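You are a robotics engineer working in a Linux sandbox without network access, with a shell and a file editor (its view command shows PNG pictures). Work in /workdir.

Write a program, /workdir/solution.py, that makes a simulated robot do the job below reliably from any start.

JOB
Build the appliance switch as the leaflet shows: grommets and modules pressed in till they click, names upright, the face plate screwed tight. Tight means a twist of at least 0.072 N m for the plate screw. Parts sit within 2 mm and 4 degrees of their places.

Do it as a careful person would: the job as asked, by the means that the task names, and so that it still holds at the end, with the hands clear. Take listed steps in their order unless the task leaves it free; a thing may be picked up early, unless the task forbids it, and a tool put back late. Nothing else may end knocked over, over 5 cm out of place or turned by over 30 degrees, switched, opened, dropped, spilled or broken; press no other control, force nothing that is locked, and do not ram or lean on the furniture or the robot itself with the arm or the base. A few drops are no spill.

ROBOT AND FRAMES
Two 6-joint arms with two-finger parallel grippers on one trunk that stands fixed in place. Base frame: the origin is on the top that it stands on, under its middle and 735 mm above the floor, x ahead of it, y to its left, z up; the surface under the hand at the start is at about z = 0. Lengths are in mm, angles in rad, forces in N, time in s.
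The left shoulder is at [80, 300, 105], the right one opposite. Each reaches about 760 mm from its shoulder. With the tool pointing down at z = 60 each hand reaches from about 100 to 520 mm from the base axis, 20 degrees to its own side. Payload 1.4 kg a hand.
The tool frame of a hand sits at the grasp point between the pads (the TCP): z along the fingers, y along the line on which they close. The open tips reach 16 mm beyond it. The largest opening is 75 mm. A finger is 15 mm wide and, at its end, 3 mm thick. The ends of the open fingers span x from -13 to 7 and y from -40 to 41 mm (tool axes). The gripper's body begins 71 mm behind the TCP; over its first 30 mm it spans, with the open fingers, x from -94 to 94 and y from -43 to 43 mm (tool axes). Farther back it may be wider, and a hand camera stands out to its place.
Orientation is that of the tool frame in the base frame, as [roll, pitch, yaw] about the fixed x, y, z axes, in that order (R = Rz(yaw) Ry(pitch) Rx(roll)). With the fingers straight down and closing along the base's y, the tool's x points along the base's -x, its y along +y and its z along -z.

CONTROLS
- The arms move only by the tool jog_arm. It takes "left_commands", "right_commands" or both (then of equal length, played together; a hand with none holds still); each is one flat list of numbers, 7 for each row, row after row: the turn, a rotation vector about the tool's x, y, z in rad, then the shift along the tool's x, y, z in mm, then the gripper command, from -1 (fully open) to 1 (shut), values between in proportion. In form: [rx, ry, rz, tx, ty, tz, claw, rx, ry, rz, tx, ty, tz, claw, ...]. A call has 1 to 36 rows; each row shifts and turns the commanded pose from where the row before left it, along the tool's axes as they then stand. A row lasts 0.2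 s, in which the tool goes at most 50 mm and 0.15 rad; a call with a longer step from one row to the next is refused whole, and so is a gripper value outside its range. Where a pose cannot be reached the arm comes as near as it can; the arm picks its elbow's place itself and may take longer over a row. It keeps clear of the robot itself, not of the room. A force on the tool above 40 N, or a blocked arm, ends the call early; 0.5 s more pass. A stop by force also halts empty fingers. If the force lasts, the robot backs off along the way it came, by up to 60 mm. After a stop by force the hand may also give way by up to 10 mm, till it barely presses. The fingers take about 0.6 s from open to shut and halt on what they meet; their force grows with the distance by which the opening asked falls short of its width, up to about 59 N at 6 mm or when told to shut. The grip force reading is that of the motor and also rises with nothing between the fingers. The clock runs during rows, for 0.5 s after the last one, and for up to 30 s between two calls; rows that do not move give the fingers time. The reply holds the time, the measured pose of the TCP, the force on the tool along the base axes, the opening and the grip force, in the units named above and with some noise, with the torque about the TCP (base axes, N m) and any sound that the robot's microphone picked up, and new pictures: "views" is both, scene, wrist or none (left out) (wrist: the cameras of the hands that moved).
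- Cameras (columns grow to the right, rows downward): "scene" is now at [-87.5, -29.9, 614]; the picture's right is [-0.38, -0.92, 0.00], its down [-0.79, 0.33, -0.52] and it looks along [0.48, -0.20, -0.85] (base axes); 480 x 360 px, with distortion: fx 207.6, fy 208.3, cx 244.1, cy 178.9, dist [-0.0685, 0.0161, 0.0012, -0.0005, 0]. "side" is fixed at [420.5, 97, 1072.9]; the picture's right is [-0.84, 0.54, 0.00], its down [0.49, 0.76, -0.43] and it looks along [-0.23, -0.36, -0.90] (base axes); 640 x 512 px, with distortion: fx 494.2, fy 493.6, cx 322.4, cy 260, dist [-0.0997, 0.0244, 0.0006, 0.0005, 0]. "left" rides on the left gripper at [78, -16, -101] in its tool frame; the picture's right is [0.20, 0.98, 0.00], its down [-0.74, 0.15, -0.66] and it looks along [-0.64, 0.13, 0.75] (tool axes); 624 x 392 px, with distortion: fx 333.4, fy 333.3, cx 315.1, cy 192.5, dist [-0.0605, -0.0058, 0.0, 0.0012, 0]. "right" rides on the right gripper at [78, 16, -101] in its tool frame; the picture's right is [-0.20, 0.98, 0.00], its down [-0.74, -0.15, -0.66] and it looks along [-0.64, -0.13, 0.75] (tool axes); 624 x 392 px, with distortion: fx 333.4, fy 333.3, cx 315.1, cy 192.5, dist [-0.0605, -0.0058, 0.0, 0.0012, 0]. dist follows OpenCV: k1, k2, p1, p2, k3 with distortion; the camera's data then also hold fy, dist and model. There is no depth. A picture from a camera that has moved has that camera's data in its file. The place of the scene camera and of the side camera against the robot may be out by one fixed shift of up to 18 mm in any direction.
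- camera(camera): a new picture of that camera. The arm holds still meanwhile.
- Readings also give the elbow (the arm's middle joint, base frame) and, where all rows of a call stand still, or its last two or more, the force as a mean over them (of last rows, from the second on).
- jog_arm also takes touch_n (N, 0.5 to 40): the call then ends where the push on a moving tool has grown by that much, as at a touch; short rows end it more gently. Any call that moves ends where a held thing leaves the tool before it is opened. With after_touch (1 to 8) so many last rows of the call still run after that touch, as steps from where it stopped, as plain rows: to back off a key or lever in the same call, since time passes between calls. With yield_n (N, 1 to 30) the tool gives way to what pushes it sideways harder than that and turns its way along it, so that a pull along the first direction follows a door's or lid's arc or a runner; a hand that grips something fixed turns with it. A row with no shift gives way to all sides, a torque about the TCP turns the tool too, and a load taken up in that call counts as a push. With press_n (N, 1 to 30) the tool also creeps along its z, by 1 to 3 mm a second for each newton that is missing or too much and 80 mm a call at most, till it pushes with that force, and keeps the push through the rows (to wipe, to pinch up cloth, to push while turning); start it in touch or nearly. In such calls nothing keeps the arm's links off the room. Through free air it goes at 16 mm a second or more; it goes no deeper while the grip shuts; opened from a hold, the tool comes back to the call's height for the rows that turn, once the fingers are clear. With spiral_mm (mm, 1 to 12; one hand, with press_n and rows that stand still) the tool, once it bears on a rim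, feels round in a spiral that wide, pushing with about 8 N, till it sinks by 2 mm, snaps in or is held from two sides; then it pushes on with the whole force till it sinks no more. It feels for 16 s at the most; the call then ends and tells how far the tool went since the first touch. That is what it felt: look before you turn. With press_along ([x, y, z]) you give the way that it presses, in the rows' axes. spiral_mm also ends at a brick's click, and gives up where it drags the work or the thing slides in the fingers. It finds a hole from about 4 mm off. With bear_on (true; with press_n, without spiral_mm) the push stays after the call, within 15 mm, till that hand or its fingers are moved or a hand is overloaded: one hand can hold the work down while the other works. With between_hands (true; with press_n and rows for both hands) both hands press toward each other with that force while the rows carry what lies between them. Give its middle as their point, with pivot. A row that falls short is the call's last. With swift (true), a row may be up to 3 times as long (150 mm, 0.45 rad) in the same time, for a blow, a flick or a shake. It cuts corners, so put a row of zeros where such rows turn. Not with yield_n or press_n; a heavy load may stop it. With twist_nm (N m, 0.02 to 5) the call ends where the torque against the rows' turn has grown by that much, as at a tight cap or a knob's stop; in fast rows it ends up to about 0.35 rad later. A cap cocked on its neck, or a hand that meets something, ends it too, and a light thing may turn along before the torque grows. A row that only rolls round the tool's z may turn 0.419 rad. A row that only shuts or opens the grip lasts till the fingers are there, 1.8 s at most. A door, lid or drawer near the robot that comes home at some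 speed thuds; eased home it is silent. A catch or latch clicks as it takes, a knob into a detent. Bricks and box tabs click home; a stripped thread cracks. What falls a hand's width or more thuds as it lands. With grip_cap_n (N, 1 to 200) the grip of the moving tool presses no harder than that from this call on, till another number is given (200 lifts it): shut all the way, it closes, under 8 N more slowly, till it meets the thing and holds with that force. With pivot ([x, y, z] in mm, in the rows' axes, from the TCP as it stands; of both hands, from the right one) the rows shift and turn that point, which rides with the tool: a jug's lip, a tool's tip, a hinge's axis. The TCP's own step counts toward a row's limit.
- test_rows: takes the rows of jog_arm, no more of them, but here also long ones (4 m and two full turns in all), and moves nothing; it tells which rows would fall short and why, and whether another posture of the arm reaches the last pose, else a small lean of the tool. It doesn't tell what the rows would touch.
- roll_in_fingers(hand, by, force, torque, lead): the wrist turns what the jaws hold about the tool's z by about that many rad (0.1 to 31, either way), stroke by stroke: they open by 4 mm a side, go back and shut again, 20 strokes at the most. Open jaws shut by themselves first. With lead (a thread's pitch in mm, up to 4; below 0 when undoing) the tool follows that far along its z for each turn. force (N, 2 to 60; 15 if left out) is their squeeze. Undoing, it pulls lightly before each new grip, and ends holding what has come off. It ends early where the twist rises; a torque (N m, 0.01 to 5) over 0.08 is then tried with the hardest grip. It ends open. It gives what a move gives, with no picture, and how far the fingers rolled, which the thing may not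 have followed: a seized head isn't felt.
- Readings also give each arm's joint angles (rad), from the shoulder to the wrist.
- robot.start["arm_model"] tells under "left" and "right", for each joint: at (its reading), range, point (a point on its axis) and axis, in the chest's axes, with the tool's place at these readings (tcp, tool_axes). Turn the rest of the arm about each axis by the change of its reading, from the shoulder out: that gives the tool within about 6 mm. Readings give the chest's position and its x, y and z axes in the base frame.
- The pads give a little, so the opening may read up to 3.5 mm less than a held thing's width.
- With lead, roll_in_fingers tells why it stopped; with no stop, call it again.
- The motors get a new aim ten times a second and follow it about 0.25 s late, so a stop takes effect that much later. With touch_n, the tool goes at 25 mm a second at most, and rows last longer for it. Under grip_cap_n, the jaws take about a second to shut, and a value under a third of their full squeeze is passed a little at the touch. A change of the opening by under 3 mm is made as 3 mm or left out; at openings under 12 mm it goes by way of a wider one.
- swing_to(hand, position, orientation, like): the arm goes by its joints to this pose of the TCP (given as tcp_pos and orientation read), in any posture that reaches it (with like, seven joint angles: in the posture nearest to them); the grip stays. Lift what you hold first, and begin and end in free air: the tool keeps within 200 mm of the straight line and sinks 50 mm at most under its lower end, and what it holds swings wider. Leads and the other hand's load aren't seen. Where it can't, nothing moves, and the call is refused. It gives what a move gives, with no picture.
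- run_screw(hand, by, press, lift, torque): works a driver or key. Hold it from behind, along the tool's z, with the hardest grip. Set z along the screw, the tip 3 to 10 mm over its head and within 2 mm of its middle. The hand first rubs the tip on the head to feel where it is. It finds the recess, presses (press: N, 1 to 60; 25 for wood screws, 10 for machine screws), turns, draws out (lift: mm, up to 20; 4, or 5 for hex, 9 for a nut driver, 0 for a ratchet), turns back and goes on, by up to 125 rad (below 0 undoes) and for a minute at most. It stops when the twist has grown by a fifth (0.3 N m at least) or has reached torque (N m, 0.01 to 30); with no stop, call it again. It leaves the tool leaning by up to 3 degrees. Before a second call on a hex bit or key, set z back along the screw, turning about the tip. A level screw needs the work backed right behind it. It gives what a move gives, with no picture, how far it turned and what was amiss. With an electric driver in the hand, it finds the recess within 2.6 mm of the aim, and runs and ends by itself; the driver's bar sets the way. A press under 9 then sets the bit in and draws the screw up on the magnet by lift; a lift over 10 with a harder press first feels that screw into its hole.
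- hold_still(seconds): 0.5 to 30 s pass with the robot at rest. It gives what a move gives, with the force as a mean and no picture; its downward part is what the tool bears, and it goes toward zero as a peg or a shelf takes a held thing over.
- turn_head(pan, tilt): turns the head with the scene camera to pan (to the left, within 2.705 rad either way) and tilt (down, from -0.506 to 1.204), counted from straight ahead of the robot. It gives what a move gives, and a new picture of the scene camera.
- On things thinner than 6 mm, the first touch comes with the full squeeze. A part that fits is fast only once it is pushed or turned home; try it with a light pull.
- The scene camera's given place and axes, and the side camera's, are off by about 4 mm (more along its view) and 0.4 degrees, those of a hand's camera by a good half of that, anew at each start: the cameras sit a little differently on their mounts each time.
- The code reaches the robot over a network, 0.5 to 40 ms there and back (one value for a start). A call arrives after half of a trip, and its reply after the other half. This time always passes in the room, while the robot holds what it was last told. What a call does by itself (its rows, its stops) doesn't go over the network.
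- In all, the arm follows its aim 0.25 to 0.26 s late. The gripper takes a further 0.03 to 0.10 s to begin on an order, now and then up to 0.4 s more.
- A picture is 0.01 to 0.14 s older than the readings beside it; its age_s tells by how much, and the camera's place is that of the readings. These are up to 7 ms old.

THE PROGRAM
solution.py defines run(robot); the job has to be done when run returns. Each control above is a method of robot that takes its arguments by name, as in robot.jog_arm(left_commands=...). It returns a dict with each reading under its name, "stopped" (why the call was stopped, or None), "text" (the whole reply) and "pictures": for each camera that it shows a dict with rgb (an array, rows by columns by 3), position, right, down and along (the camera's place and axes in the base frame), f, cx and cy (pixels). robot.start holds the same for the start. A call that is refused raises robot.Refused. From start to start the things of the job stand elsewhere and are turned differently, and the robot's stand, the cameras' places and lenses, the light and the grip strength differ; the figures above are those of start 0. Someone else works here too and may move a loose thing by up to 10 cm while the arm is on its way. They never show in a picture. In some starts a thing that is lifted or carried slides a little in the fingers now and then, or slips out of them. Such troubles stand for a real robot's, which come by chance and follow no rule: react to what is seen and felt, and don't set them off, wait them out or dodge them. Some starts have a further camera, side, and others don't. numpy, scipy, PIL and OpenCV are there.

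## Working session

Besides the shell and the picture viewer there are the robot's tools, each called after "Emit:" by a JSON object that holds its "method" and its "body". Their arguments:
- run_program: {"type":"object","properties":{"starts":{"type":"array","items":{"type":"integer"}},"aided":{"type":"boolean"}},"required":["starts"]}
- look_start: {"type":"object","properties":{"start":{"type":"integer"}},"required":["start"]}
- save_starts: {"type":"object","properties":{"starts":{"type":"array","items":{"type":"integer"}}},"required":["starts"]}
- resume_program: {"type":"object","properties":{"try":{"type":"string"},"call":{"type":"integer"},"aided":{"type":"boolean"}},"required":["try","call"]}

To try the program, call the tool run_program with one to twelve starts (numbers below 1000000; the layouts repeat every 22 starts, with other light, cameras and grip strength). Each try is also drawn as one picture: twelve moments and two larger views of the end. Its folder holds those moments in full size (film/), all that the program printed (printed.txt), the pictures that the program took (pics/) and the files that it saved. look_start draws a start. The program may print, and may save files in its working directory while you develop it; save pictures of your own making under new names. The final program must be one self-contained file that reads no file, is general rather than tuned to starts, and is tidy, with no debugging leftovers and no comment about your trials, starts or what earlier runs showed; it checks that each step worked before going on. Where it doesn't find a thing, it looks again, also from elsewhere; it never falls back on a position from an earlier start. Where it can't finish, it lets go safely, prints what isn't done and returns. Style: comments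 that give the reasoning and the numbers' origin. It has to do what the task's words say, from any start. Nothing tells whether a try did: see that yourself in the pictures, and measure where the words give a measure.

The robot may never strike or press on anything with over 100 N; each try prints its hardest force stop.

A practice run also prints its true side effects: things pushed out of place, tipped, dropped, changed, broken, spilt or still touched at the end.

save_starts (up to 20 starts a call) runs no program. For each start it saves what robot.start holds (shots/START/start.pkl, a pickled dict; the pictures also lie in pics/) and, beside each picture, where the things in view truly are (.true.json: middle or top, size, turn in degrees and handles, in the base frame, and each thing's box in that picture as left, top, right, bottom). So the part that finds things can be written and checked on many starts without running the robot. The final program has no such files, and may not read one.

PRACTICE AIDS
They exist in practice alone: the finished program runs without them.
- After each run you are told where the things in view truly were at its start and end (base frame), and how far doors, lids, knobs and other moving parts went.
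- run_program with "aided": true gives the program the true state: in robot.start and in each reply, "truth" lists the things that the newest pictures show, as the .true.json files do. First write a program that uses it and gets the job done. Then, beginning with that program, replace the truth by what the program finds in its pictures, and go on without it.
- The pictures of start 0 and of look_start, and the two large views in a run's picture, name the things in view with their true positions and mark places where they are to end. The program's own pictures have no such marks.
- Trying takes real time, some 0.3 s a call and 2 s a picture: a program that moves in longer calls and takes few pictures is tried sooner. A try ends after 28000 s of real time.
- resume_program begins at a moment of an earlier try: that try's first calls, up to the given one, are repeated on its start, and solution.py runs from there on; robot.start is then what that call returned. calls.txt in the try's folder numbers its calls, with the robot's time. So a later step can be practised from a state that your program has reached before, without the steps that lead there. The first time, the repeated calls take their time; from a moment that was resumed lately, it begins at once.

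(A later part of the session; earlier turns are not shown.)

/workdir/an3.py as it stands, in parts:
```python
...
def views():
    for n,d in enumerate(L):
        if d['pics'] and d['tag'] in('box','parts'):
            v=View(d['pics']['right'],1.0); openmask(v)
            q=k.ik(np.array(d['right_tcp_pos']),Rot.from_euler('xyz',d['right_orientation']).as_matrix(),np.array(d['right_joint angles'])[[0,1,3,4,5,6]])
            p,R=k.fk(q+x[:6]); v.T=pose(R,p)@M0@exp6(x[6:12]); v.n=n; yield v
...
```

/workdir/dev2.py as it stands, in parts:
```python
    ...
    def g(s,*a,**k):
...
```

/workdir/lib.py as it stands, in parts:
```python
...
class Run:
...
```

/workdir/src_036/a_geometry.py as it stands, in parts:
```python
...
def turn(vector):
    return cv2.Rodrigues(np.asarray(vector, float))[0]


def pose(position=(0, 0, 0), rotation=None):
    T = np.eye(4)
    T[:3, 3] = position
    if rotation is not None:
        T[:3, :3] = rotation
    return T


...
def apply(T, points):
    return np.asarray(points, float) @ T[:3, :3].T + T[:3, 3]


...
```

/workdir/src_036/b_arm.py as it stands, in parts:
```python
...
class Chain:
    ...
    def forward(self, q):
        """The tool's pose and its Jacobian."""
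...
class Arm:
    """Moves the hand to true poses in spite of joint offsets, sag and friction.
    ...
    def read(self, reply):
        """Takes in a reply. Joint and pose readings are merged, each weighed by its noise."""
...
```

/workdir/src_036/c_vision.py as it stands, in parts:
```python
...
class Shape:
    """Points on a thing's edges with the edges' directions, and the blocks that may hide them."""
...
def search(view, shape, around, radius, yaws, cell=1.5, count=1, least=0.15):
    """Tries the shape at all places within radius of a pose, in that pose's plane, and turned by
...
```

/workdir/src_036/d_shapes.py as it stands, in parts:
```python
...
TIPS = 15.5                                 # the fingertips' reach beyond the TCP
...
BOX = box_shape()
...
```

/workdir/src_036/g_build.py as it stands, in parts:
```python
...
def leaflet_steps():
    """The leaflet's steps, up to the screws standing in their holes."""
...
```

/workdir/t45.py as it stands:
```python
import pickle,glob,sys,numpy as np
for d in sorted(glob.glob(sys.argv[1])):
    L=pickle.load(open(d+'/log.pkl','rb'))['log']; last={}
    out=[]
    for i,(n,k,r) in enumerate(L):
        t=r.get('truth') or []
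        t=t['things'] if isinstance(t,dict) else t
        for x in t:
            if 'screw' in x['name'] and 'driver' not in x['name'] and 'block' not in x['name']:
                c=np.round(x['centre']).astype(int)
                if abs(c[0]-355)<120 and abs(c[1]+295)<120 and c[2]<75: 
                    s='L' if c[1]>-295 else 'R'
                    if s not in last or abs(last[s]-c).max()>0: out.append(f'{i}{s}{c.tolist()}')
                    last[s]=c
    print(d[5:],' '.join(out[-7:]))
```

```bash
cd /workdir; for s in 84 87 95; do echo "#### $s"; sed -n '/== tighten left/,$p' runs/037_start$s/notes.txt | cut -c1-130; done; grep -B6 -A3 'passed its limit' runs/037_start92/notes.txt | cut -c1-160
```

```text
#### 84
[676 v163 947s] == tighten left screw call 676
[678 v164 949s]   see_box [0.84] [-0.3  0.9  0.8  2.7  4.1  1.7]
[695 v164 988s]   send stroke 7.60 54.10 lag 17 [ 375.6 -233.3   87.5]
[704 v164 1018s]   send stroke 7.60 53.80 lag 14 [ 375.1 -233.    85.7]
[714 v164 1050s]   send stroke 7.60 53.90 lag 21 [ 375.1 -232.8   84.2]
[725 v164 1080s]   send stroke 7.60 54.30 lag 17 [ 375.5 -233.2   85.2]
[734 v164 1107s]   send stroke 7.60 53.90 lag 15 [ 375.2 -233.    85. ]
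[741 v164 1134s]   send stroke 7.60 54.00 lag 17 [ 375.  -232.9   84. ]
[752 v164 1162s]   send stroke 7.60 53.90 lag 12 [ 375.2 -233.    84. ]
[763 v164 1189s]   send stroke 7.60 53.70 lag 7 [ 375.3 -232.8   83.1]
[770 v164 1216s]   send stroke 7.60 54.00 lag 14 [ 375.  -232.6   83. ]
[778 v164 1246s]   send stroke 0.00 41.20 lag 19 [ 380.1 -229.7  114.2]
[789 v164 1277s]   send stroke 7.30 54.10 lag 15 [ 372.8 -231.4   84.6]
[800 v164 1308s]   send stroke 7.60 53.70 lag 17 [ 373.  -231.4   82.9]
[807 v164 1334s]   send stroke 7.60 54.00 lag 19 [ 372.7 -231.2   83. ]
[814 v164 1360s]   !! send stopped in row 31 (right hand): the torque grew by the amount asked; the commanded pose is now the meas
[823 v164 1380s]   !! send stopped in row 10 (right hand): the torque grew by the amount asked; the commanded pose is now the meas
[834 v164 1396s]   tighten done
[837 v164 1399s] == tighten right screw call 837
[839 v165 1402s]   see_box [0.68, 0.77, 0.79, 0.4, 0.42] [ -4.4  -0.1   0.8  -7.9   2.5 -20.3]
[857 v165 1428s]   !! tighten the fingers shut to 0.0 mm, which is no screw's head
[862 v166 1436s]   see_box [0.79] [-0.6  0.4  0.8 -4.6  4.3  0.5]
[873 v166 1454s]   !! tighten the fingers shut to 0.0 mm, which is no screw's head
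[878 v167 1461s]   see_box [0.8] [-0.2 -0.4  0.6 -8.7  3.7  0.5]
[890 v167 1482s]   !! tighten the fingers shut to 2.6 mm, which is no screw's head
[895 v168 1489s]   see_box [0.82] [ 0.  -0.2  0.6 -8.3  3.2 -0.2]
[909 v168 1510s]   !! tighten the fingers shut to 2.3 mm, which is no screw's head
#### 87
[757 v184 1271s] == tighten left screw call 757
[759 v185 1274s]   see_box [0.8] [-0.8  1.8  0.6  3.7  6.2  8. ]
[775 v185 1309s]   send stroke 7.70 55.00 lag 13 [ 349.9 -240.3   86.7]
[783 v185 1336s]   send stroke 7.70 54.80 lag 12 [ 349.8 -240.2   86.3]
[790 v185 1362s]   send stroke 7.70 55.10 lag 15 [ 349.9 -240.2   85.5]
[799 v185 1391s]   send stroke 7.70 54.70 lag 15 [ 349.9 -240.4   85.4]
[807 v185 1418s]   send stroke 7.70 55.40 lag 15 [ 349.3 -239.4   84.4]
[818 v185 1449s]   send stroke 7.70 54.70 lag 15 [ 349.4 -238.8   84.1]
[829 v185 1481s]   send stroke 7.70 55.00 lag 17 [ 348.9 -238.6   84.9]
[836 v185 1507s]   send stroke 7.70 54.60 lag 10 [ 349.4 -239.1   83.7]
[843 v185 1530s]   !! send stopped in row 25 (right hand): the force on the tool passed its limit at 59 N (the readings are from a
[849 v186 1537s]   see_box [0.45, 0.52, 0.79, 0.52, 0.42] [-0.3  4.9  0.5  1.9  1.   8.9]
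[865 v186 1570s]   !! send stopped in row 1 (right hand): the force on the tool passed its limit at 107 N (the readings are from a
[870 v187 1577s]   see_box [0.81] [ -1.    1.3   0.4   6.4   0.3 -14.2]
[877 v187 1589s]   !! tighten the fingertips do not meet the plate beside the screw
[882 v188 1596s]   see_box [0.51, 0.47, 0.72, 0.5, 0.53] [ 0.2  3.5 -0.   8.4 -4.4 -2.4]
[895 v188 1631s]   send stroke 7.50 55.10 lag 9 [ 348.7 -230.7   85.4]
[904 v188 1662s]   send stroke 7.30 54.70 lag 5 [ 348.2 -229.8   85.4]
[913 v188 1691s]   send stroke 7.70 55.30 lag 16 [ 348.2 -230.    83.7]
[921 v188 1719s]   send stroke 7.30 54.90 lag 10 [ 348.4 -230.3   84.3]
[928 v188 1746s]   send stroke 7.70 55.10 lag 12 [ 348.2 -230.1   84.9]
[936 v188 1767s]   !! send stopped in row 14 (right hand): the torque grew by the amount asked; the commanded pose is now the meas
[944 v188 1779s]   !! send stopped in row 4 (right hand): the torque grew by the amount asked; the commanded pose is now the measu
[951 v188 1791s]   tighten done
[954 v188 1794s] == tighten right screw call 954
[956 v189 1796s]   see_box [0.68, 0.67, 0.67, 0.4, 0.56] [-1.3  0.2  1.4 -1.9  3.1 -1.1]
[969 v189 1831s]   send stroke 7.70 54.80 lag 17 [ 347.7 -351.3   86.8]
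[977 v189 1859s]   send stroke 7.70 55.20 lag 10 [ 347.6 -351.5   86.5]
[984 v189 1884s]   send stroke 7.70 54.40 lag 15 [ 347.6 -351.4   86.7]
[995 v189 1915s]   send stroke 7.70 54.70 lag 10 [ 347.5 -351.4   86.8]
[1002 v189 1941s]   send stroke 7.70 55.30 lag 15 [ 347.6 -351.5   85.6]
[1009 v189 1968s]   send stroke 7.70 55.20 lag 17 [ 347.5 -351.3   85.1]
[1017 v189 1997s]   send stroke 7.70 55.10 lag 12 [ 347.5 -351.2   85.5]
[1024 v189 2022s]   send stroke 7.70 55.30 lag 10 [ 347.2 -352.4   84. ]
[1032 v189 2049s]   send stroke 7.70 54.60 lag 12 [ 347.4 -350.9   84.6]
[1040 v189 2077s]   send stroke 7.30 54.90 lag 13 [ 347.3 -350.9   85.7]
[1048 v189 2105s]   send stroke 7.70 55.10 lag 17 [ 347.3 -351.7   84.6]
[1055 v189 2132s]   send stroke 7.70 54.90 lag 17 [ 347.4 -351.4   83.5]
[1063 v189 2160s]   send stroke 7.70 55.20 lag 15 [ 347.1 -351.6   83.2]
[1074 v189 2191s]   send stroke 7.30 55.20 lag 24 [ 347.2 -350.5   84.5]
[1082 v189 2211s]   !! send stopped in row 11 (right hand): the torque grew by the amount asked; the commanded pose is now the mea
[1089 v189 2233s]   send stroke 7.70 55.20 lag 19 [ 347.2 -351.8   84. ]
[1100 v189 2251s]   !! send stopped in row 4 (right hand): the held thing left the tool; the commanded pose is now the measured on
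[1107 v189 2267s]   !! send stopped in row 23 (right hand): the torque grew by the amount asked; the commanded pose is now the mea
[1114 v189 2282s]   !! send stopped in row 7 (right hand): the torque grew by the amount asked; the commanded pose is now the meas
[1121 v189 2294s]   tighten done
#### 95
[633 v162 1004s] == tighten left screw call 633
[635 v163 1006s]   see_box [0.8] [-0.8  0.7  0.3  5.   7.1 -2.2]
[652 v163 1044s]   send stroke 7.60 54.70 lag 14 [ 348.6 -233.4   87.1]
[653 v163 1045s]   !! tighten the hand has been pushed off the screw
[663 v165 1060s]   find_box_again [ 349.6 -294.8    0.     0.     0.    48. ]
[663 v165 1060s]   !! see_box the box was not where it had been [0.38, 0.78, 0.47, 0.49, 0.36, 0.76, 0.39, 0.48]
[666 v166 1064s]   see_box [0.78, 0.78, 0.78, 0.43, 0.39] [1.3 1.7 0.2 5.4 3.1 6.6]
[677 v166 1098s]   send stroke 7.60 55.50 lag 11 [ 348.6 -234.7   85.6]
[686 v166 1128s]   send stroke 7.60 55.30 lag 19 [ 348.3 -234.1   85.5]
[693 v166 1156s]   send stroke 7.60 54.70 lag 5 [ 348.7 -234.7   83.9]
[700 v166 1183s]   send stroke 7.60 54.90 lag 11 [ 348.4 -234.5   84.7]
[707 v166 1210s]   send stroke 7.60 54.80 lag 11 [ 348.5 -234.3   84.2]
[718 v166 1241s]   send stroke 7.60 54.70 lag 16 [ 348.3 -234.5   84.5]
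[725 v166 1268s]   send stroke 7.60 55.60 lag 16 [ 348.1 -234.5   83. ]
[736 v166 1299s]   send stroke 7.60 55.40 lag 18 [ 348.7 -234.8   83.2]
[744 v166 1323s]   send stroke 7.60 55.30 lag 7 [ 348.4 -234.6   83.2]
[753 v166 1350s]   send stroke 7.60 54.70 lag 11 [ 348.5 -234.4   83.8]
[764 v166 1380s]   send stroke 7.40 55.70 lag 13 [ 348.4 -234.8   84.9]
[771 v166 1403s]   send stroke 7.60 55.10 lag 13 [ 349.6 -233.8   83.5]
[782 v166 1436s]   send stroke 7.20 55.00 lag 19 [ 349.2 -233.6   84. ]
[789 v166 1465s]   send stroke 7.40 55.30 lag 22 [ 348.8 -232.8   84. ]
[796 v166 1482s]   !! send stopped in row 9 (right hand): the torque grew by the amount asked; the commanded pose is now the measu
[802 v166 1491s]   !! send stopped in row 4 (right hand): the torque grew by the amount asked; the commanded pose is now the measu
[810 v166 1504s]   tighten done
[813 v166 1506s] == tighten right screw call 813
[815 v167 1509s]   see_box [0.55, 0.67, 0.73, 0.47, 0.6] [  5.4   0.5   0.2  -3.6 -15.6  27.3]
[833 v167 1554s]   send stroke 7.60 55.50 lag 17 [ 358.4 -358.6   85.8]
[842 v167 1584s]   send stroke 7.60 54.90 lag 17 [ 358.5 -358.    85.5]
[849 v167 1611s]   send stroke 7.60 55.00 lag 19 [ 358.2 -357.5   85. ]
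[859 v167 1641s]   send stroke 7.60 55.00 lag 17 [ 358.4 -357.1   85. ]
[870 v167 1672s]   send stroke 7.60 54.80 lag 13 [ 358.4 -357.9   86.3]
[879 v167 1696s]   send stroke 7.60 55.50 lag 13 [ 358.4 -357.3   83.8]
[886 v167 1722s]   send stroke 7.60 56.10 lag 17 [ 358.3 -357.5   83.9]
[894 v167 1750s]   send stroke 7.60 55.40 lag 10 [ 358.4 -357.7   84.1]
[904 v167 1779s]   send stroke 7.60 55.20 lag 15 [ 358.4 -357.2   83. ]
[912 v167 1807s]   send stroke 7.80 54.60 lag 8 [ 358.2 -357.1   83.3]
[921 v167 1832s]   send stroke 7.60 55.10 lag 13 [ 358.4 -357.1   83.9]
[931 v167 1864s]   send stroke 7.60 54.90 lag 15 [ 358.1 -357.5   83.2]
[939 v167 1892s]   send stroke 7.20 54.50 lag 12 [ 358.5 -357.2   84.5]
[947 v167 1920s]   send stroke 7.60 54.40 lag 22 [ 358.  -357.5   84. ]
[955 v167 1938s]   !! send stopped in row 8 (right hand): the torque grew by the amount asked; the commanded pose is now the measu
[961 v167 1950s]   !! send stopped in row 13 (right hand): the torque grew by the amount asked; the commanded pose is now the meas
[968 v167 1963s]   tighten done
```

```bash
cd /workdir && cat t49.py; python3 t45.py 'runs/037*' | cut -c1-700
```

```text
import pickle,glob,sys,re,numpy as np
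def tr(r):
    t=r.get('truth') or []
    return t['things'] if isinstance(t,dict) else t
# per stroke: tcp offset from truth screw, z, opening, screw yaw change, roll change
d=sys.argv[1]; a,b=int(sys.argv[2]),int(sys.argv[3]); y=float(sys.argv[4])
P=pickle.load(open(d+'/log.pkl','rb')); L=P['log']
def sc(i): return next((x for x in tr(L[i][2]) if x['name']=='plate screw' and abs(x['centre'][1]-y)<20 and x['centre'][0]<400),None)
for i in range(a,min(b,len(L))):
    n,k,r=L[i]
    if 'twist_nm' in k:
        p=L[i-1][2]; s0,s1=sc(i-1),sc(i)
        print(i+1,p['right_tcp_pos'],r['right_tcp_pos'],'open',p['right_opening'],r['right_opening'],'roll %.0f'%np.degrees(r['right_joint angles'][6]-p['right_joint angles'][6]),'screw',s1['centre'],s1['tilt'],'dyaw %.0f'%((s0['yaw']-s1['yaw']+100)%360-100),'STOP' if r['stopped'] else '')
037_start84 806L[352, -233, 62] 841R[346, -349, 71] 842R[347, -348, 71] 845R[348, -348, 71] 855R[350, -347, 71] 871R[353, -347, 71] 889R[352, -347, 71]
037_start85 908L[324, -235, 62] 960R[341, -355, 66] 988R[341, -355, 65] 1003R[341, -354, 65] 1012R[341, -354, 64] 1041R[341, -354, 63] 1065R[341, -354, 62]
037_start86 877R[354, -354, 67] 878R[354, -354, 66] 905L[354, -233, 62] 906R[354, -354, 65] 929R[354, -354, 64] 955R[354, -354, 63] 978R[354, -354, 62]
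037_start87 968R[354, -347, 66] 975R[353, -347, 66] 994R[353, -347, 65] 1000R[353, -346, 65] 1016R[353, -346, 64] 1039R[353, -346, 63] 1062R[353, -346, 62]
037_start88 960L[356, -225, 62] 960R[354, -346, 65] 966L[355, -225, 62] 985R[354, -346, 64] 1010R[354, -346, 63] 1033R[354, -346, 62] 1040R[353, -345, 62]
037_start89 898R[353, -354, 63] 906L[354, -233, 62] 923R[353, -353, 62] 931R[353, -354, 62] 932L[355, -233, 62] 932R[353, -353, 62] 938L[354, -233, 62]
037_start90 668R[354, -351, 67] 686L[354, -231, 62] 725R[354, -351, 66] 749R[354, -351, 65] 774R[354, -351, 64] 797R[354, -351, 63] 824R[354, -351, 62]
037_start91 772R[355, -356, 67] 814R[355, -356, 66] 838R[355, -356, 65] 864R[355, -356, 64] 888R[355, -356, 63] 910R[355, -356, 62] 933L[355, -235, 62]
037_start92 680L[353, -233, 62] 719R[350, -354, 66] 743R[350, -354, 65] 769R[350, -354, 64] 793R[350, -354, 63] 818R[350, -354, 62] 826L[354, -233, 62]
037_start93 1112L[354, -234, 62] 1153R[355, -355, 66] 1178R[355, -355, 65] 1184R[354, -355, 65] 1200R[354, -355, 64] 1224R[354, -355, 63] 1250R[354, -355, 62]
037_start94 930R[356, -349, 64] 938L[357, -229, 62] 954R[356, -349, 63] 961L[358, -229, 62] 968L[357, -229, 62] 976R[356, -349, 62] 1027L[358, -229, 62]
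037_start95 858R[352, -357, 65] 885L[344, -236, 62] 885R[352, -357, 64] 892L[343, -236, 62] 911R[352, -357, 63] 926L[343, -237, 62] 938R[352, -357, 62]
```

```bash
cd /workdir && cat > t69.py <<'E'
import pickle,sys,numpy as np
np.set_printoptions(suppress=True,precision=1,linewidth=220)
P=pickle.load(open(sys.argv[1]+'/log.pkl','rb')); L=P['log']; M={m[0]:m for m in P['moves']}
for i in range(int(sys.argv[2])-1,int(sys.argv[3])):
    n,k,r=L[i]
    if 'right_tcp_pos' not in r: print(i+1,n); continue
    t=r.get('truth') or []; t=t['things'] if isinstance(t,dict) else t
    ex={a:b for a,b in r.items() if not any(a.startswith(x) for x in('left','right_','chest','head','time','truth','stopped'))}
    m=M.get(i+1)
    print(i+1,r['time'],n[:5],list(k.values())[:1] if n=='jog_arm' else '',m[6] if m else '',r['right_tcp_pos'],'F',r['right_ft_force'],'o',r['right_opening'],'q5 %.2f'%r['right_joint angles'][6],'lag',((m[3]-m[4])*1e3).round().astype(int) if m else '',[(x['centre'],x['tilt']) for x in t if x['name']=='plate screw'][:2],str(r['stopped'] or '')[:90],str(ex)[:200] if ex else '')
E
python3 t69.py runs/037_start84 770 782; echo; python3 t69.py runs/037_start87 836 845;  python3 t69.py runs/037_start87 850 866; echo; python3 t69.py runs/037_start95 637 655; grep -n -i 'force' runs/037_start9[25]/calls.txt | head
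```

```text
770 1216.0 jog_a [0.08] 35 [353.6, -237.0, 82.7] F [2.6, -0.1, -0.1] o 7.6 q5 1.28 lag [ -2 -14   9  -9  -9  15] [([355.0, -234.0, 64.0], 0), ([355.0, -355.0, 67.0], 0)]  {"right joints allow a turn about the tool's z of": [0.698, -3.491]}
771 1217.0 jog_a [] 1 [353.4, -237.0, 82.7] F [1.9, 0.5, -1.1] o 21.8 q5 1.28 lag [-2 -9  4 -4 -9 14] [([355.0, -234.0, 64.0], 0), ([355.0, -355.0, 67.0], 0)]  {"right joints allow a turn about the tool's z of": [0.698, -3.491]}
772 1217.7 swing   [353.3, -237.3, 82.8] F [1.4, 0.1, 0.6] o 21.8 q5 1.28 lag  [([355.0, -234.0, 64.0], 0), ([355.0, -355.0, 67.0], 0)]  
773 1225.5 jog_a []  [358.3, -239.3, 91.5] F [9.0, 3.1, 2.1] o 21.8 q5 -1.36 lag  [([355.0, -234.0, 64.0], 0), ([355.0, -355.0, 67.0], 0)]  {"right joints allow a turn about the tool's z of": [3.665, -0.524]}
774 1228.0 jog_a [] 46 [357.7, -240.9, 86.1] F [0.5, 1.2, 2.3] o 21.8 q5 -1.25 lag [-2  8  6 -8 -4  6] [([355.0, -234.0, 64.0], 0), ([355.0, -355.0, 67.0], 0)]  {"right joints allow a turn about the tool's z of": [3.491, -0.698]}
775 1229.0 jog_a [] 2 [358.0, -240.7, 85.8] F [0.4, -0.9, 2.1] o 21.8 q5 -1.25 lag [-3 11  6 -7 -4  6] [([355.0, -234.0, 64.0], 0), ([355.0, -355.0, 67.0], 0)]  {"right joints allow a turn about the tool's z of": [3.491, -0.698]}
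776 1229.9 jog_a [] 2 [357.8, -240.9, 85.0] F [-0.4, 1.0, 1.0] o 21.8 q5 -1.25 lag [-2  9  6 -7 -4  6] [([355.0, -234.0, 64.0], 0), ([355.0, -355.0, 67.0], 0)]  {"right joints allow a turn about the tool's z of": [3.491, -0.698]}
777 1230.8 jog_a [] 1 [358.2, -241.0, 84.7] F [-1.3, 0.3, 1.7] o 7.6 q5 -1.25 lag [-2  7  7 -7 -6  6] [([355.0, -234.0, 64.0], 0), ([355.0, -355.0, 67.0], 0)]  {"right joints allow a turn about the tool's z of": [3.491, -0.698]}
778 1245.6 jog_a [0.08] 35 [358.9, -234.0, 111.9] F [-1.3, -0.2, 11.0] o 0.0 q5 1.27 lag [  3  55  48 -31  18  20] [([352.0, -233.0, 63.0], 0), ([344.0, -351.0, 74.0], 48)]  {"right joints allow a turn about the tool's z of": [0.698, -3.491]}
779 1246.5 jog_a [] 1 [352.4, -235.5, 88.1] F [-2.0, -0.2, 1.5] o 22.1 q5 1.28 lag [  2   8   4 -10  10  15] [([352.0, -233.0, 63.0], 0), ([347.0, -348.0, 71.0], 77)]  {"right joints allow a turn about the tool's z of": [0.698, -3.491]}
780 1247.3 swing   [352.1, -234.9, 88.2] F [-3.5, -1.4, -2.2] o 22.1 q5 1.28 lag  [([352.0, -233.0, 63.0], 0), ([347.0, -348.0, 71.0], 77)]  
781 1255.1 jog_a []  [357.7, -239.9, 91.4] F [7.2, 2.1, 2.4] o 22.1 q5 -1.36 lag  [([352.0, -233.0, 63.0], 0), ([347.0, -348.0, 71.0], 77)]  {"right joints allow a turn about the tool's z of": [3.665, -0.524]}
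782 1257.6 jog_a [] 46 [358.8, -241.0, 86.9] F [0.3, 0.8, 1.6] o 22.1 q5 -1.25 lag [ -2   7  11 -10   4   6] [([352.0, -233.0, 63.0], 0), ([347.0, -348.0, 71.0], 77)]  {"right joints allow a turn about the tool's z of": [3.491, -0.698]}

836 1506.9 jog_a [0.08] 35 [356.7, -235.0, 85.6] F [8.6, 0.0, 2.4] o 7.7 q5 1.34 lag [-2 -9  7 -7 -4 11] [([354.0, -234.0, 64.0], 0), ([354.0, -355.0, 67.0], 0)]  {"right joints allow a turn about the tool's z of": [0.698, -3.665]}
837 1507.8 jog_a [] 1 [356.7, -235.4, 85.5] F [1.8, 1.3, 0.5] o 21.8 q5 1.34 lag [ 0 -9  7 -7 -4 11] [([354.0, -234.0, 64.0], 0), ([354.0, -355.0, 67.0], 0)]  {"right joints allow a turn about the tool's z of": [0.698, -3.665]}
838 1508.6 swing   [356.5, -234.8, 85.4] F [0.6, -0.6, -0.2] o 21.8 q5 1.34 lag  [([354.0, -234.0, 64.0], 0), ([354.0, -355.0, 67.0], 0)]  
839 1516.3 jog_a []  [351.8, -233.1, 92.0] F [4.0, 1.2, 0.7] o 21.8 q5 -1.28 lag  [([354.0, -234.0, 64.0], 0), ([354.0, -355.0, 67.0], 0)]  {"right joints allow a turn about the tool's z of": [3.491, -0.698]}
840 1518.8 jog_a [] 46 [351.8, -233.6, 86.0] F [0.2, 1.1, 2.6] o 21.8 q5 -1.17 lag [  2   9   7 -11  -1  10] [([354.0, -234.0, 64.0], 0), ([354.0, -355.0, 67.0], 0)]  {"right joints allow a turn about the tool's z of": [3.491, -0.873]}
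841 1519.8 jog_a [] 2 [350.6, -233.0, 83.7] F [-0.4, -0.7, 1.5] o 21.8 q5 -1.17 lag [ -1   9   4 -10  -2   6] [([354.0, -234.0, 64.0], 0), ([354.0, -355.0, 67.0], 0)]  {"right joints allow a turn about the tool's z of": [3.491, -0.873]}
842 1520.7 jog_a [] 1 [351.9, -232.8, 83.4] F [0.1, -0.6, 2.3] o 7.7 q5 -1.17 lag [-1  9  2 -3 -3  5] [([354.0, -234.0, 64.0], 0), ([354.0, -355.0, 67.0], 0)]  {"right joints allow a turn about the tool's z of": [3.491, -0.873]}
843 1530.2 jog_a [0.08] 35 [354.1, -230.1, 86.6] F [-1.2, 0.9, 0.1] o 7.3 q5 0.80 lag [0 0 0 0 0 0] [([354.0, -231.0, 64.0], 0), ([354.0, -351.0, 67.0], 0)] stopped in row 25 (right hand): the force on the tool passed its limit at 59 N (the readin {"right joints allow a turn about the tool's z of": [1.222, -2.967], 'stops so far': '1, the hardest at 59 N'}
844 1531.1 jog_a [] 1 [354.5, -230.8, 87.1] F [-2.1, -0.4, 0.6] o 22.2 q5 0.80 lag [-1  0  3 -2 -6  0] [([354.0, -231.0, 64.0], 0), ([354.0, -351.0, 67.0], 0)]  {"right joints allow a turn about the tool's z of": [1.222, -2.967], 'stops so far': '1, the hardest at 59 N'}
845 1532.2 jog_a [] 3 [355.9, -230.9, 97.2] F [-3.3, 0.5, -4.2] o 22.2 q5 0.80 lag [  0 -14 -12  15  -5   2] [([354.0, -231.0, 64.0], 0), ([354.0, -351.0, 67.0], 0)]  {"right joints allow a turn about the tool's z of": [1.222, -2.967], 'stops so far': '1, the hardest at 59 N'}
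850 1543.0 jog_a [] 18 [350.4, -229.1, 95.0] F [4.0, 0.6, 1.4] o 22.2 q5 -1.15 lag [  4 -17  11 -15   9 -12] [([354.0, -231.0, 64.0], 0), ([354.0, -351.0, 67.0], 0)]  {"right joints allow a turn about the tool's z of": [3.491, -0.873], 'stops so far': '1, the hardest at 59 N'}
851 1545.7 jog_a [] 11 [353.0, -229.5, 96.2] F [0.7, 0.8, 0.6] o 22.2 q5 -1.16 lag [ 1 -4  2 -2  1  1] [([354.0, -231.0, 64.0], 0), ([354.0, -351.0, 67.0], 0)]  {"right joints allow a turn about the tool's z of": [3.491, -0.873], 'stops so far': '1, the hardest at 59 N'}
852 1548.4 jog_a [] 11 [351.3, -230.6, 93.4] F [-4.9, -1.1, -3.5] o 22.2 q5 -1.16 lag [ 3 -4 -7  2  1  5] [([354.0, -231.0, 64.0], 0), ([354.0, -351.0, 67.0], 0)]  {"right joints allow a turn about the tool's z of": [3.491, -0.873], 'stops so far': '1, the hardest at 59 N'}
853 1551.1 jog_a [] 11 [352.1, -227.9, 96.9] F [-3.6, -0.7, -1.8] o 22.2 q5 -1.16 lag [-2 -1 -2  2  0 -3] [([354.0, -231.0, 64.0], 0), ([354.0, -351.0, 67.0], 0)]  {"right joints allow a turn about the tool's z of": [3.491, -0.873], 'stops so far': '1, the hardest at 59 N'}
854 1553.8 jog_a [] 11 [353.5, -230.5, 95.7] F [0.5, 0.8, 0.1] o 22.2 q5 -1.16 lag [ 3 -2 -2  2  0  3] [([354.0, -231.0, 64.0], 0), ([354.0, -351.0, 67.0], 0)]  {"right joints allow a turn about the tool's z of": [3.491, -0.873], 'stops so far': '1, the hardest at 59 N'}
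855 1556.5 jog_a [] 11 [351.9, -228.4, 96.1] F [2.7, 0.9, 1.2] o 22.2 q5 -1.16 lag [ 0 -1  0 -1  0  1] [([354.0, -231.0, 64.0], 0), ([354.0, -351.0, 67.0], 0)]  {"right joints allow a turn about the tool's z of": [3.491, -0.873], 'stops so far': '1, the hardest at 59 N'}
856 1559.3 jog_a [] 11 [352.4, -229.8, 96.7] F [-1.4, -1.4, 0.2] o 22.2 q5 -1.16 lag [ 0  1  0 -1 -4 -3] [([354.0, -231.0, 64.0], 0), ([354.0, -351.0, 67.0], 0)]  {"right joints allow a turn about the tool's z of": [3.491, -0.873], 'stops so far': '1, the hardest at 59 N'}
857 1560.8 jog_a [] 5 [351.8, -229.8, 86.2] F [-2.5, -1.7, -0.5] o 22.2 q5 -1.16 lag [-1 10 -1 -1 -4 -1] [([354.0, -231.0, 64.0], 0), ([354.0, -351.0, 67.0], 0)]  {"right joints allow a turn about the tool's z of": [3.491, -0.873], 'stops so far': '1, the hardest at 59 N'}
858 1561.9 jog_a [] 3 [351.4, -229.7, 83.1] F [-1.5, -0.2, 2.1] o 22.2 q5 -1.16 lag [-2 13 -2  0 -4 -3] [([354.0, -231.0, 64.0], 0), ([354.0, -351.0, 67.0], 0)]  {"right joints allow a turn about the tool's z of": [3.316, -0.873], 'stops so far': '1, the hardest at 59 N'}
859 1563.0 jog_a [] 3 [351.3, -230.1, 82.7] F [-3.8, -1.6, 1.4] o 22.2 q5 -1.16 lag [  6  12   9  -8 -14   0] [([354.0, -231.0, 64.0], 0), ([354.0, -351.0, 67.0], 0)]  {"right joints allow a turn about the tool's z of": [3.491, -0.873], 'stops so far': '1, the hardest at 59 N'}
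860 1563.9 jog_a [] 2 [351.8, -230.7, 83.2] F [-1.4, 0.0, -0.1] o 22.2 q5 -1.16 lag [ 3  1 -2  0 -5  0] [([354.0, -231.0, 64.0], 0), ([354.0, -351.0, 67.0], 0)]  {"right joints allow a turn about the tool's z of": [3.491, -0.873], 'stops so far': '1, the hardest at 59 N'}
861 1564.6 swing   [351.8, -230.7, 83.4] F [0.8, 0.1, 1.0] o 22.2 q5 -1.16 lag  [([354.0, -231.0, 64.0], 0), ([354.0, -351.0, 67.0], 0)]  {'stops so far': '1, the hardest at 59 N'}
862 1567.6 jog_a [] 12 [352.4, -228.9, 86.1] F [0.8, 0.8, 1.2] o 22.2 q5 -1.16 lag [ -4   8  11 -12  -8   8] [([354.0, -231.0, 64.0], 0), ([354.0, -351.0, 67.0], 0)]  {"right joints allow a turn about the tool's z of": [3.316, -0.873], 'stops so far': '1, the hardest at 59 N'}
863 1568.5 jog_a [] 2 [352.2, -228.8, 83.0] F [-3.4, 0.2, 2.6] o 22.2 q5 -1.16 lag [-3  9  7 -7 -7  7] [([354.0, -231.0, 64.0], 0), ([354.0, -351.0, 67.0], 0)]  {"right joints allow a turn about the tool's z of": [3.316, -0.873], 'stops so far': '1, the hardest at 59 N'}
864 1569.4 jog_a [] 2 [352.4, -228.9, 83.5] F [1.8, 0.9, 0.5] o 22.2 q5 -1.16 lag [ -3 -16   9  -9  -7   7] [([354.0, -231.0, 64.0], 0), ([354.0, -351.0, 67.0], 0)]  {"right joints allow a turn about the tool's z of": [3.491, -0.873], 'stops so far': '1, the hardest at 59 N'}
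865 1570.0 jog_a [] 1 [361.8, -218.0, 97.6] F [0.6, -0.4, 2.4] o 22.0 q5 -1.17 lag [0 0 0 0 0 0] [([354.0, -229.0, 64.0], 0), ([353.0, -349.0, 67.0], 0)] stopped in row 1 (right hand): the force on the tool passed its limit at 107 N (the readin {"right joints allow a turn about the tool's z of": [3.491, -0.873], 'stops so far': '2, the hardest at 107 N'}
866 1571.2 jog_a [] 3 [357.7, -220.2, 106.7] F [-3.5, -1.2, -2.5] o 0.0 q5 -1.17 lag [  0 -14 -16  -5  -2   0] [([354.0, -229.0, 64.0], 0), ([353.0, -349.0, 67.0], 0)]  {"right joints allow a turn about the tool's z of": [3.491, -0.873], 'stops so far': '2, the hardest at 107 N'}

637 1012.9 jog_a [] 11 [355.5, -236.5, 95.0] F [-0.9, -0.3, -1.3] o 22.8 q5 -1.22 lag [ 0 -4 -2 -3  0  0] [([355.0, -235.0, 67.0], 0), ([355.0, -355.0, 67.0], 0)]  {"right joints allow a turn about the tool's z of": [3.491, -0.698]}
638 1015.7 jog_a [] 11 [355.9, -235.3, 96.9] F [-1.6, -0.9, -0.7] o 22.8 q5 -1.22 lag [-4  0 -2 -3  0  0] [([355.0, -235.0, 67.0], 0), ([355.0, -355.0, 67.0], 0)]  {"right joints allow a turn about the tool's z of": [3.491, -0.698]}
639 1017.2 jog_a [] 5 [356.0, -235.7, 87.9] F [-4.9, -2.5, -0.6] o 22.8 q5 -1.22 lag [-3 11 -1 -3 -1  0] [([355.0, -235.0, 67.0], 0), ([355.0, -355.0, 67.0], 0)]  {"right joints allow a turn about the tool's z of": [3.491, -0.698]}
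640 1018.2 jog_a [] 2 [356.1, -235.9, 87.4] F [-1.9, -0.8, 1.0] o 22.8 q5 -1.22 lag [-1 13 -1 -1 -1  0] [([355.0, -235.0, 67.0], 0), ([355.0, -355.0, 67.0], 0)]  {"right joints allow a turn about the tool's z of": [3.491, -0.698]}
641 1019.4 jog_a [] 3 [355.9, -236.7, 83.8] F [-4.5, -1.9, 1.5] o 22.8 q5 -1.22 lag [ 0 13  0 -3 -2  0] [([355.0, -235.0, 67.0], 0), ([355.0, -355.0, 67.0], 0)]  {"right joints allow a turn about the tool's z of": [3.491, -0.698]}
642 1020.6 jog_a [] 3 [355.8, -235.6, 83.7] F [1.9, 1.2, 4.5] o 22.8 q5 -1.21 lag [ -2  17   8  -7 -12  -2] [([355.0, -235.0, 67.0], 0), ([355.0, -355.0, 67.0], 0)]  {"right joints allow a turn about the tool's z of": [3.491, -0.698]}
643 1021.5 jog_a [] 2 [355.5, -235.4, 84.0] F [-4.5, -1.9, -1.0] o 22.8 q5 -1.21 lag [-3  2 -1 -5 -3  1] [([355.0, -235.0, 67.0], 0), ([355.0, -355.0, 67.0], 0)]  {"right joints allow a turn about the tool's z of": [3.491, -0.698]}
644 1022.6 swing   [345.0, -238.1, 100.2] F [-3.2, -1.0, 0.6] o 19.6 q5 -1.20 lag  [([343.0, -236.0, 67.0], 0), ([349.0, -356.0, 67.0], 0)] stopped (right hand): the force on the tool passed its limit at 150 N (the readings are fr {'stops so far': '1, the hardest at 150 N'}
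645 1025.5 jog_a [] 12 [345.8, -238.7, 97.7] F [-0.4, 0.0, 1.8] o 22.6 q5 -1.21 lag [ -8  30  20 -69  -5  -5] [([343.0, -236.0, 67.0], 0), ([349.0, -356.0, 67.0], 0)]  {"right joints allow a turn about the tool's z of": [3.491, -0.698], 'stops so far': '1, the hardest at 150 N'}
646 1027.1 jog_a [] 5 [345.3, -239.2, 89.9] F [2.3, 0.8, 2.5] o 22.6 q5 -1.21 lag [ -6  33  14 -64  -3  -5] [([343.0, -236.0, 67.0], 0), ([349.0, -356.0, 67.0], 0)]  {"right joints allow a turn about the tool's z of": [3.491, -0.698], 'stops so far': '1, the hardest at 150 N'}
647 1028.0 jog_a [] 2 [345.2, -239.3, 89.8] F [-0.8, 0.5, 1.2] o 22.6 q5 -1.21 lag [ -5  32  14 -65  -3  -5] [([343.0, -236.0, 67.0], 0), ([349.0, -356.0, 67.0], 0)]  {"right joints allow a turn about the tool's z of": [3.491, -0.698], 'stops so far': '1, the hardest at 150 N'}
648 1029.0 jog_a [] 2 [345.1, -238.7, 88.7] F [2.5, -0.1, 2.3] o 22.6 q5 -1.20 lag [ -8  28  15 -65  -5  -8] [([343.0, -236.0, 67.0], 0), ([349.0, -356.0, 67.0], 0)]  {"right joints allow a turn about the tool's z of": [3.491, -0.698], 'stops so far': '1, the hardest at 150 N'}
649 1029.9 jog_a [] 2 [345.3, -239.2, 88.4] F [-1.3, -0.3, 2.1] o 22.6 q5 -1.20 lag [ -6  29  14 -63  -5  -8] [([343.0, -236.0, 67.0], 0), ([349.0, -356.0, 67.0], 0)]  {"right joints allow a turn about the tool's z of": [3.491, -0.698], 'stops so far': '1, the hardest at 150 N'}
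650 1030.9 jog_a [] 2 [345.1, -239.3, 88.5] F [0.8, 0.2, 0.4] o 22.6 q5 -1.20 lag [ -6  28  14 -65  -5  -8] [([343.0, -236.0, 67.0], 0), ([349.0, -356.0, 67.0], 0)]  {"right joints allow a turn about the tool's z of": [3.491, -0.698], 'stops so far': '1, the hardest at 150 N'}
651 1031.8 jog_a [] 1 [344.1, -239.4, 88.1] F [-1.2, -0.4, 2.6] o 7.6 q5 -1.21 lag [ -6  28  13 -67  -2  -5] [([343.0, -236.0, 67.0], 0), ([349.0, -356.0, 67.0], 0)]  {"right joints allow a turn about the tool's z of": [3.491, -0.698], 'stops so far': '1, the hardest at 150 N'}
652 1043.8 jog_a [0.08] 35 [343.1, -235.9, 87.4] F [3.2, 1.8, -1.8] o 7.6 q5 1.30 lag [ -7  -2  14 -75   3  11] [([343.0, -236.0, 66.0], 0), ([349.0, -356.0, 67.0], 0)]  {"right joints allow a turn about the tool's z of": [0.698, -3.491], 'stops so far': '1, the hardest at 150 N'}
653 1045.2 jog_a [] 1 [342.7, -234.9, 87.2] F [-1.1, 0.8, 0.2] o 21.6 q5 1.30 lag [ -9  -3  15 -76   5  14] [([343.0, -236.0, 66.0], 0), ([349.0, -356.0, 67.0], 0)]  {"right joints allow a turn about the tool's z of": [0.698, -3.665], 'stops so far': '1, the hardest at 150 N'}
654 1046.3 jog_a [] 3 [335.6, -238.0, 105.2] F [-4.2, -0.2, -3.5] o 21.6 q5 1.31 lag [ -5   4   8 -56  -4  -6] [([343.0, -236.0, 66.0], 0), ([349.0, -356.0, 67.0], 0)]  {"right joints allow a turn about the tool's z of": [0.698, -3.491], 'stops so far': '1, the hardest at 150 N'}
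655 1047.3 jog_a [] 2 [330.9, -238.5, 106.1] F [-0.1, 1.0, -2.1] o 21.6 q5 1.31 lag [ -6   5   3 -50  -5  -7] [([343.0, -236.0, 66.0], 0), ([349.0, -356.0, 67.0], 0)]  {"right joints allow a turn about the tool's z of": [0.698, -3.491], 'stops so far': '1, the hardest at 150 N'}
```

```bash
cd /workdir && grep -h feel_plate runs/037*/notes.txt | awk '{print $NF}' | tr -d ']' | tr '\n' ' '; echo; grep -n -E '!!|==' runs/037_start92/notes.txt | cut -c1-100 | tail -8; python3 - <<'E'
import pickle,glob
for d in sorted(glob.glob('runs/037*')):
    L=pickle.load(open(d+'/log.pkl','rb'))['log']
    for i,(n,k,r) in enumerate(L):
        if 'passed its limit' in str(r.get('stopped')): print(d,i+1,n,r['stopped'][:90],r['right_tcp_pos'])
E
sed -n '/== tighten left/,/== tighten right/p' runs/037_start85/notes.txt | cut -c1-110 | head -20
cat > t70.py <<'E'
from t13 import *
import re
steps=leaflet_steps(); B0=Shape((BOX,np.eye(4)),*[(s.kind.shape,s.seat) for s in steps[:-2]])
def tr(r):
    t=r.get('truth') or []
    return t['things'] if isinstance(t,dict) else t
rows=[]
for d in sorted(glob.glob('runs/03[47]*')):
    r=Run(d); txt=open(d+'/notes.txt').read(); S=pickle.load(open(d+'/states.pkl','rb'))
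    if 'tighten left screw' not in S: continue
    st=pickle.loads(S['tighten left screw'])
    class R: start=r.start
    arm=Arm(R,'right'); arm.offsets=st['arm']['offsets']; M={m[0]:m for m in r.moves}
    def tool(c): return arm.chain.forward(M[c][4]+arm.offsets)[0]
    for side,step in zip(('left','right'),steps[-2:]):
        m=re.search(rf'== tighten {side} screw call \d+\n\[(\d+) v(\d+) .*see_box \[(.*?)\] \[(.*?)\]',txt)
        if not m: continue
        c=int(m[1]); g=np.array([float(x) for x in m[4].split()]); box=r.views[int(m[2])]['box']
        T=pose(box[:3,3]+g[:3],turn(g[3:]/1e3)@box[:3,:3]); hole=apply(T,(0,step.seat[1,3],68))
        a=next(i+1 for i in range(c,len(r.log)) if r.log[i][0]=='swing_to')
        zs=[tool(k)[2,3]-TIPS for k in(a-3,a-2,a-1)]
        print(d[-2:],side[0],'vision %.1f'%hole[2],'touch',np.round(zs,1),'diff %.1f'%(zs[-1]-hole[2]),'xy',(tool(a-1)[:2,3]-hole[:2]).round(1))
E
python3 t70.py
```

```text
-1.82 -1.15 -1.24 -0.93  -0.96 -0.88 -1.79 -1.79 -1.41   -1.33 -1.57   -1.56 -1.32 -1.56  -1.78 -1.38  -1.25 -1.16 
311:[484 v132 707s] == left screw call 484
334:[532 v144 798s] == right screw call 532
357:[575 v156 856s] == tighten left screw call 575
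372:[689 v157 1240s]   !! send stopped in row 26 (right hand): the torque grew by the amount asked; 
373:[697 v157 1255s]   !! send stopped in row 4 (right hand): the torque grew by the amount asked; t
375:[707 v157 1270s] == tighten right screw call 707
391:[835 v158 1674s]   !! send stopped in row 4 (right hand): the torque grew by the amount asked; t
392:[841 v158 1682s]   !! send stopped in row 3 (right hand): the torque grew by the amount asked; t
runs/037_start87 843 jog_arm stopped in row 25 (right hand): the force on the tool passed its limit at 59 N (the readin [354.1, -230.1, 86.6]
runs/037_start87 865 jog_arm stopped in row 1 (right hand): the force on the tool passed its limit at 107 N (the readin [361.8, -218.0, 97.6]
runs/037_start92 584 swing_to stopped (right hand): the force on the tool passed its limit at 59 N (the readings are fro [355.0, -230.5, 92.2]
runs/037_start95 644 swing_to stopped (right hand): the force on the tool passed its limit at 150 N (the readings are fr [345.0, -238.1, 100.2]
[775 v195 1234s] == tighten left screw call 775
[777 v196 1236s]   see_box [0.83] [-0.9  1.4  0.   8.9  5.9  1.1]
[789 v196 1270s]   send stroke 7.70 58.80 lag 19 [ 348.  -233.7   84.7]
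[797 v196 1298s]   send stroke 7.70 59.10 lag 19 [ 348.1 -234.1   85.4]
[804 v196 1325s]   send stroke 7.70 59.20 lag 10 [ 348.4 -234.9   84.5]
[813 v196 1352s]   send stroke 7.70 59.00 lag 12 [ 348.  -234.1   84.9]
[822 v196 1383s]   send stroke 7.70 59.30 lag 10 [ 347.7 -233.5   83.8]
[829 v196 1410s]   send stroke 7.60 59.20 lag 10 [ 348.1 -234.6   84.4]
[836 v196 1436s]   send stroke 7.70 59.10 lag 12 [ 347.8 -233.5   83.4]
[843 v196 1464s]   send stroke 7.70 59.70 lag 12 [ 347.8 -234.    83.6]
[851 v196 1493s]   send stroke 7.70 58.90 lag 21 [ 347.7 -234.    83.3]
[859 v196 1521s]   send stroke 7.70 59.30 lag 14 [ 347.5 -233.7   83.2]
[868 v196 1539s]   !! tighten the fingers shut to 0.0 mm, which is no screw's head
[878 v198 1554s]   find_box_again [ 324.4 -293.7    0.     0.     0.   150. ]
[878 v198 1554s]   !! see_box the box was not where it had been [0.25, 0.83, 0.4, 0.34, 0.31, 0.82, 0.51, 0.46
[881 v199 1558s]   see_box [0.89] [ 1.7  1.5  0.1  6.2 -0.1  9.3]
[894 v199 1591s]   send stroke 7.80 59.10 lag 12 [ 316.5 -233.5   83.1]
[902 v199 1618s]   send stroke 7.60 58.50 lag 15 [ 317.4 -234.6   83.5]
[909 v199 1647s]   send stroke 7.40 59.20 lag 6 [ 316.8 -234.4   83.9]
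[920 v199 1676s]   !! send stopped in row 27 (right hand): the torque grew by the amount asked; the commanded 
72 l vision 68.1 touch [67.5 67.2 67.7] diff -0.3 xy [-1.5  0.5]
72 r vision 68.5 touch [67.7 67.5 67.9] diff -0.7 xy [-0.1  0.5]
73 l vision 68.0 touch [67.3 66.9 67.2] diff -0.8 xy [-1.   1.1]
73 r vision 68.3 touch [67.2 67.1 67.4] diff -0.9 xy [-0.   1.3]
74 l vision 68.5 touch [68.5 67.  67.5] diff -1.0 xy [-1.1  0.6]
74 r vision 68.7 touch [67.2 66.9 67.6] diff -1.1 xy [-1.3 -0.9]
75 l vision 68.5 touch [76.9 89.  90.1] diff 21.6 xy [9.3 7.6]
75 r vision 68.2 touch [67.6 67.4 67.8] diff -0.4 xy [-0.3  1.3]
77 l vision 68.5 touch [67.6 66.4 66.8] diff -1.7 xy [-0.2  1.3]
77 r vision 68.7 touch [67.  66.6 66.9] diff -1.8 xy [-0.2 -0.5]
78 l vision 68.9 touch [68.4 67.5 67.9] diff -1.0 xy [-1.8 -0.5]
78 r vision 68.7 touch [67.3 67.2 67.5] diff -1.2 xy [-0.8  0.4]
79 l vision 68.0 touch [76.9 89.4 89.4] diff 21.4 xy [7.3 9.8]
79 r vision 68.5 touch [67.6 67.2 67.9] diff -0.5 xy [-1.3 -0.2]
81 l vision 68.8 touch [67.4 67.1 67.8] diff -1.0 xy [-0.6  0.1]
81 r vision 66.7 touch [66.9 66.9 67.3] diff 0.5 xy [ 0.1 -0.5]
82 l vision 69.0 touch [68.6 67.7 67.9] diff -1.1 xy [-0.7  1.2]
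82 r vision 68.5 touch [67.6 67.3 67.7] diff -0.8 xy [-0.8  0.1]
83 l vision 68.6 touch [67.7 67.3 67.6] diff -1.0 xy [-0.6  0.5]
83 r vision 68.9 touch [67.8 67.5 68.6] diff -0.3 xy [0.3 0.8]
84 l vision 69.0 touch [67.6 67.6 68. ] diff -1.0 xy [-0.4  0.4]
84 r vision 69.3 touch [67.4 67.2 67.5] diff -1.8 xy [-0.7 -0.4]
85 l vision 68.5 touch [67.  67.  67.4] diff -1.1 xy [-0.3 -0.3]
85 r vision 67.7 touch [66.9 66.7 67.1] diff -0.5 xy [-0.7  0.3]
86 l vision 68.4 touch [68.  66.9 67.4] diff -1.1 xy [-1.1  0.5]
86 r vision 68.6 touch [67.6 66.9 67.5] diff -1.1 xy [-0.2  0.5]
87 l vision 68.8 touch [67.5 67.3 67.7] diff -1.1 xy [-0.6  0.8]
87 r vision 69.5 touch [68.3 68.2 68.5] diff -1.0 xy [-0.6 -1. ]
88 l vision 69.1 touch [68.6 67.5 67.9] diff -1.2 xy [-0.5  0.2]
88 r vision 69.0 touch [67.9 67.3 67.7] diff -1.3 xy [-0.3  1.8]
89 l vision 68.6 touch [76.3 88.  89.6] diff 21.0 xy [9.5 8.9]
89 r vision 69.1 touch [67.3 67.1 67.7] diff -1.3 xy [0.5 0.9]
90 l vision 68.5 touch [67.8 67.5 68. ] diff -0.4 xy [-0.5 -0.8]
90 r vision 69.1 touch [67.6 67.3 67.7] diff -1.4 xy [-0.9  0.1]
91 l vision 68.3 touch [66.8 66.6 67.6] diff -0.8 xy [-0.7 -0.8]
91 r vision 69.4 touch [67.9 67.1 67.5] diff -1.9 xy [-0.7  0.8]
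92 l vision 69.1 touch [67.8 67.5 68. ] diff -1.1 xy [-0.1  0.3]
92 r vision 68.7 touch [67.2 67.  67.5] diff -1.3 xy [-1.1  0.7]
93 l vision 68.9 touch [67.9 67.8 68.1] diff -0.8 xy [-0.8  0.2]
93 r vision 69.7 touch [67.8 67.4 67.9] diff -1.8 xy [-0.6 -0.3]
94 l vision 68.5 touch [69.4 67.3 67.7] diff -0.8 xy [-0.1  0.4]
94 r vision 68.8 touch [67.  66.8 67.3] diff -1.5 xy [ 0.  -0.6]
95 l vision 68.6 touch [67.4 67.1 67.5] diff -1.1 xy [-0.4  0.7]
95 r vision 68.5 touch [67.4 67.  67.5] diff -0.9 xy [ 1.2 -3.1]
```

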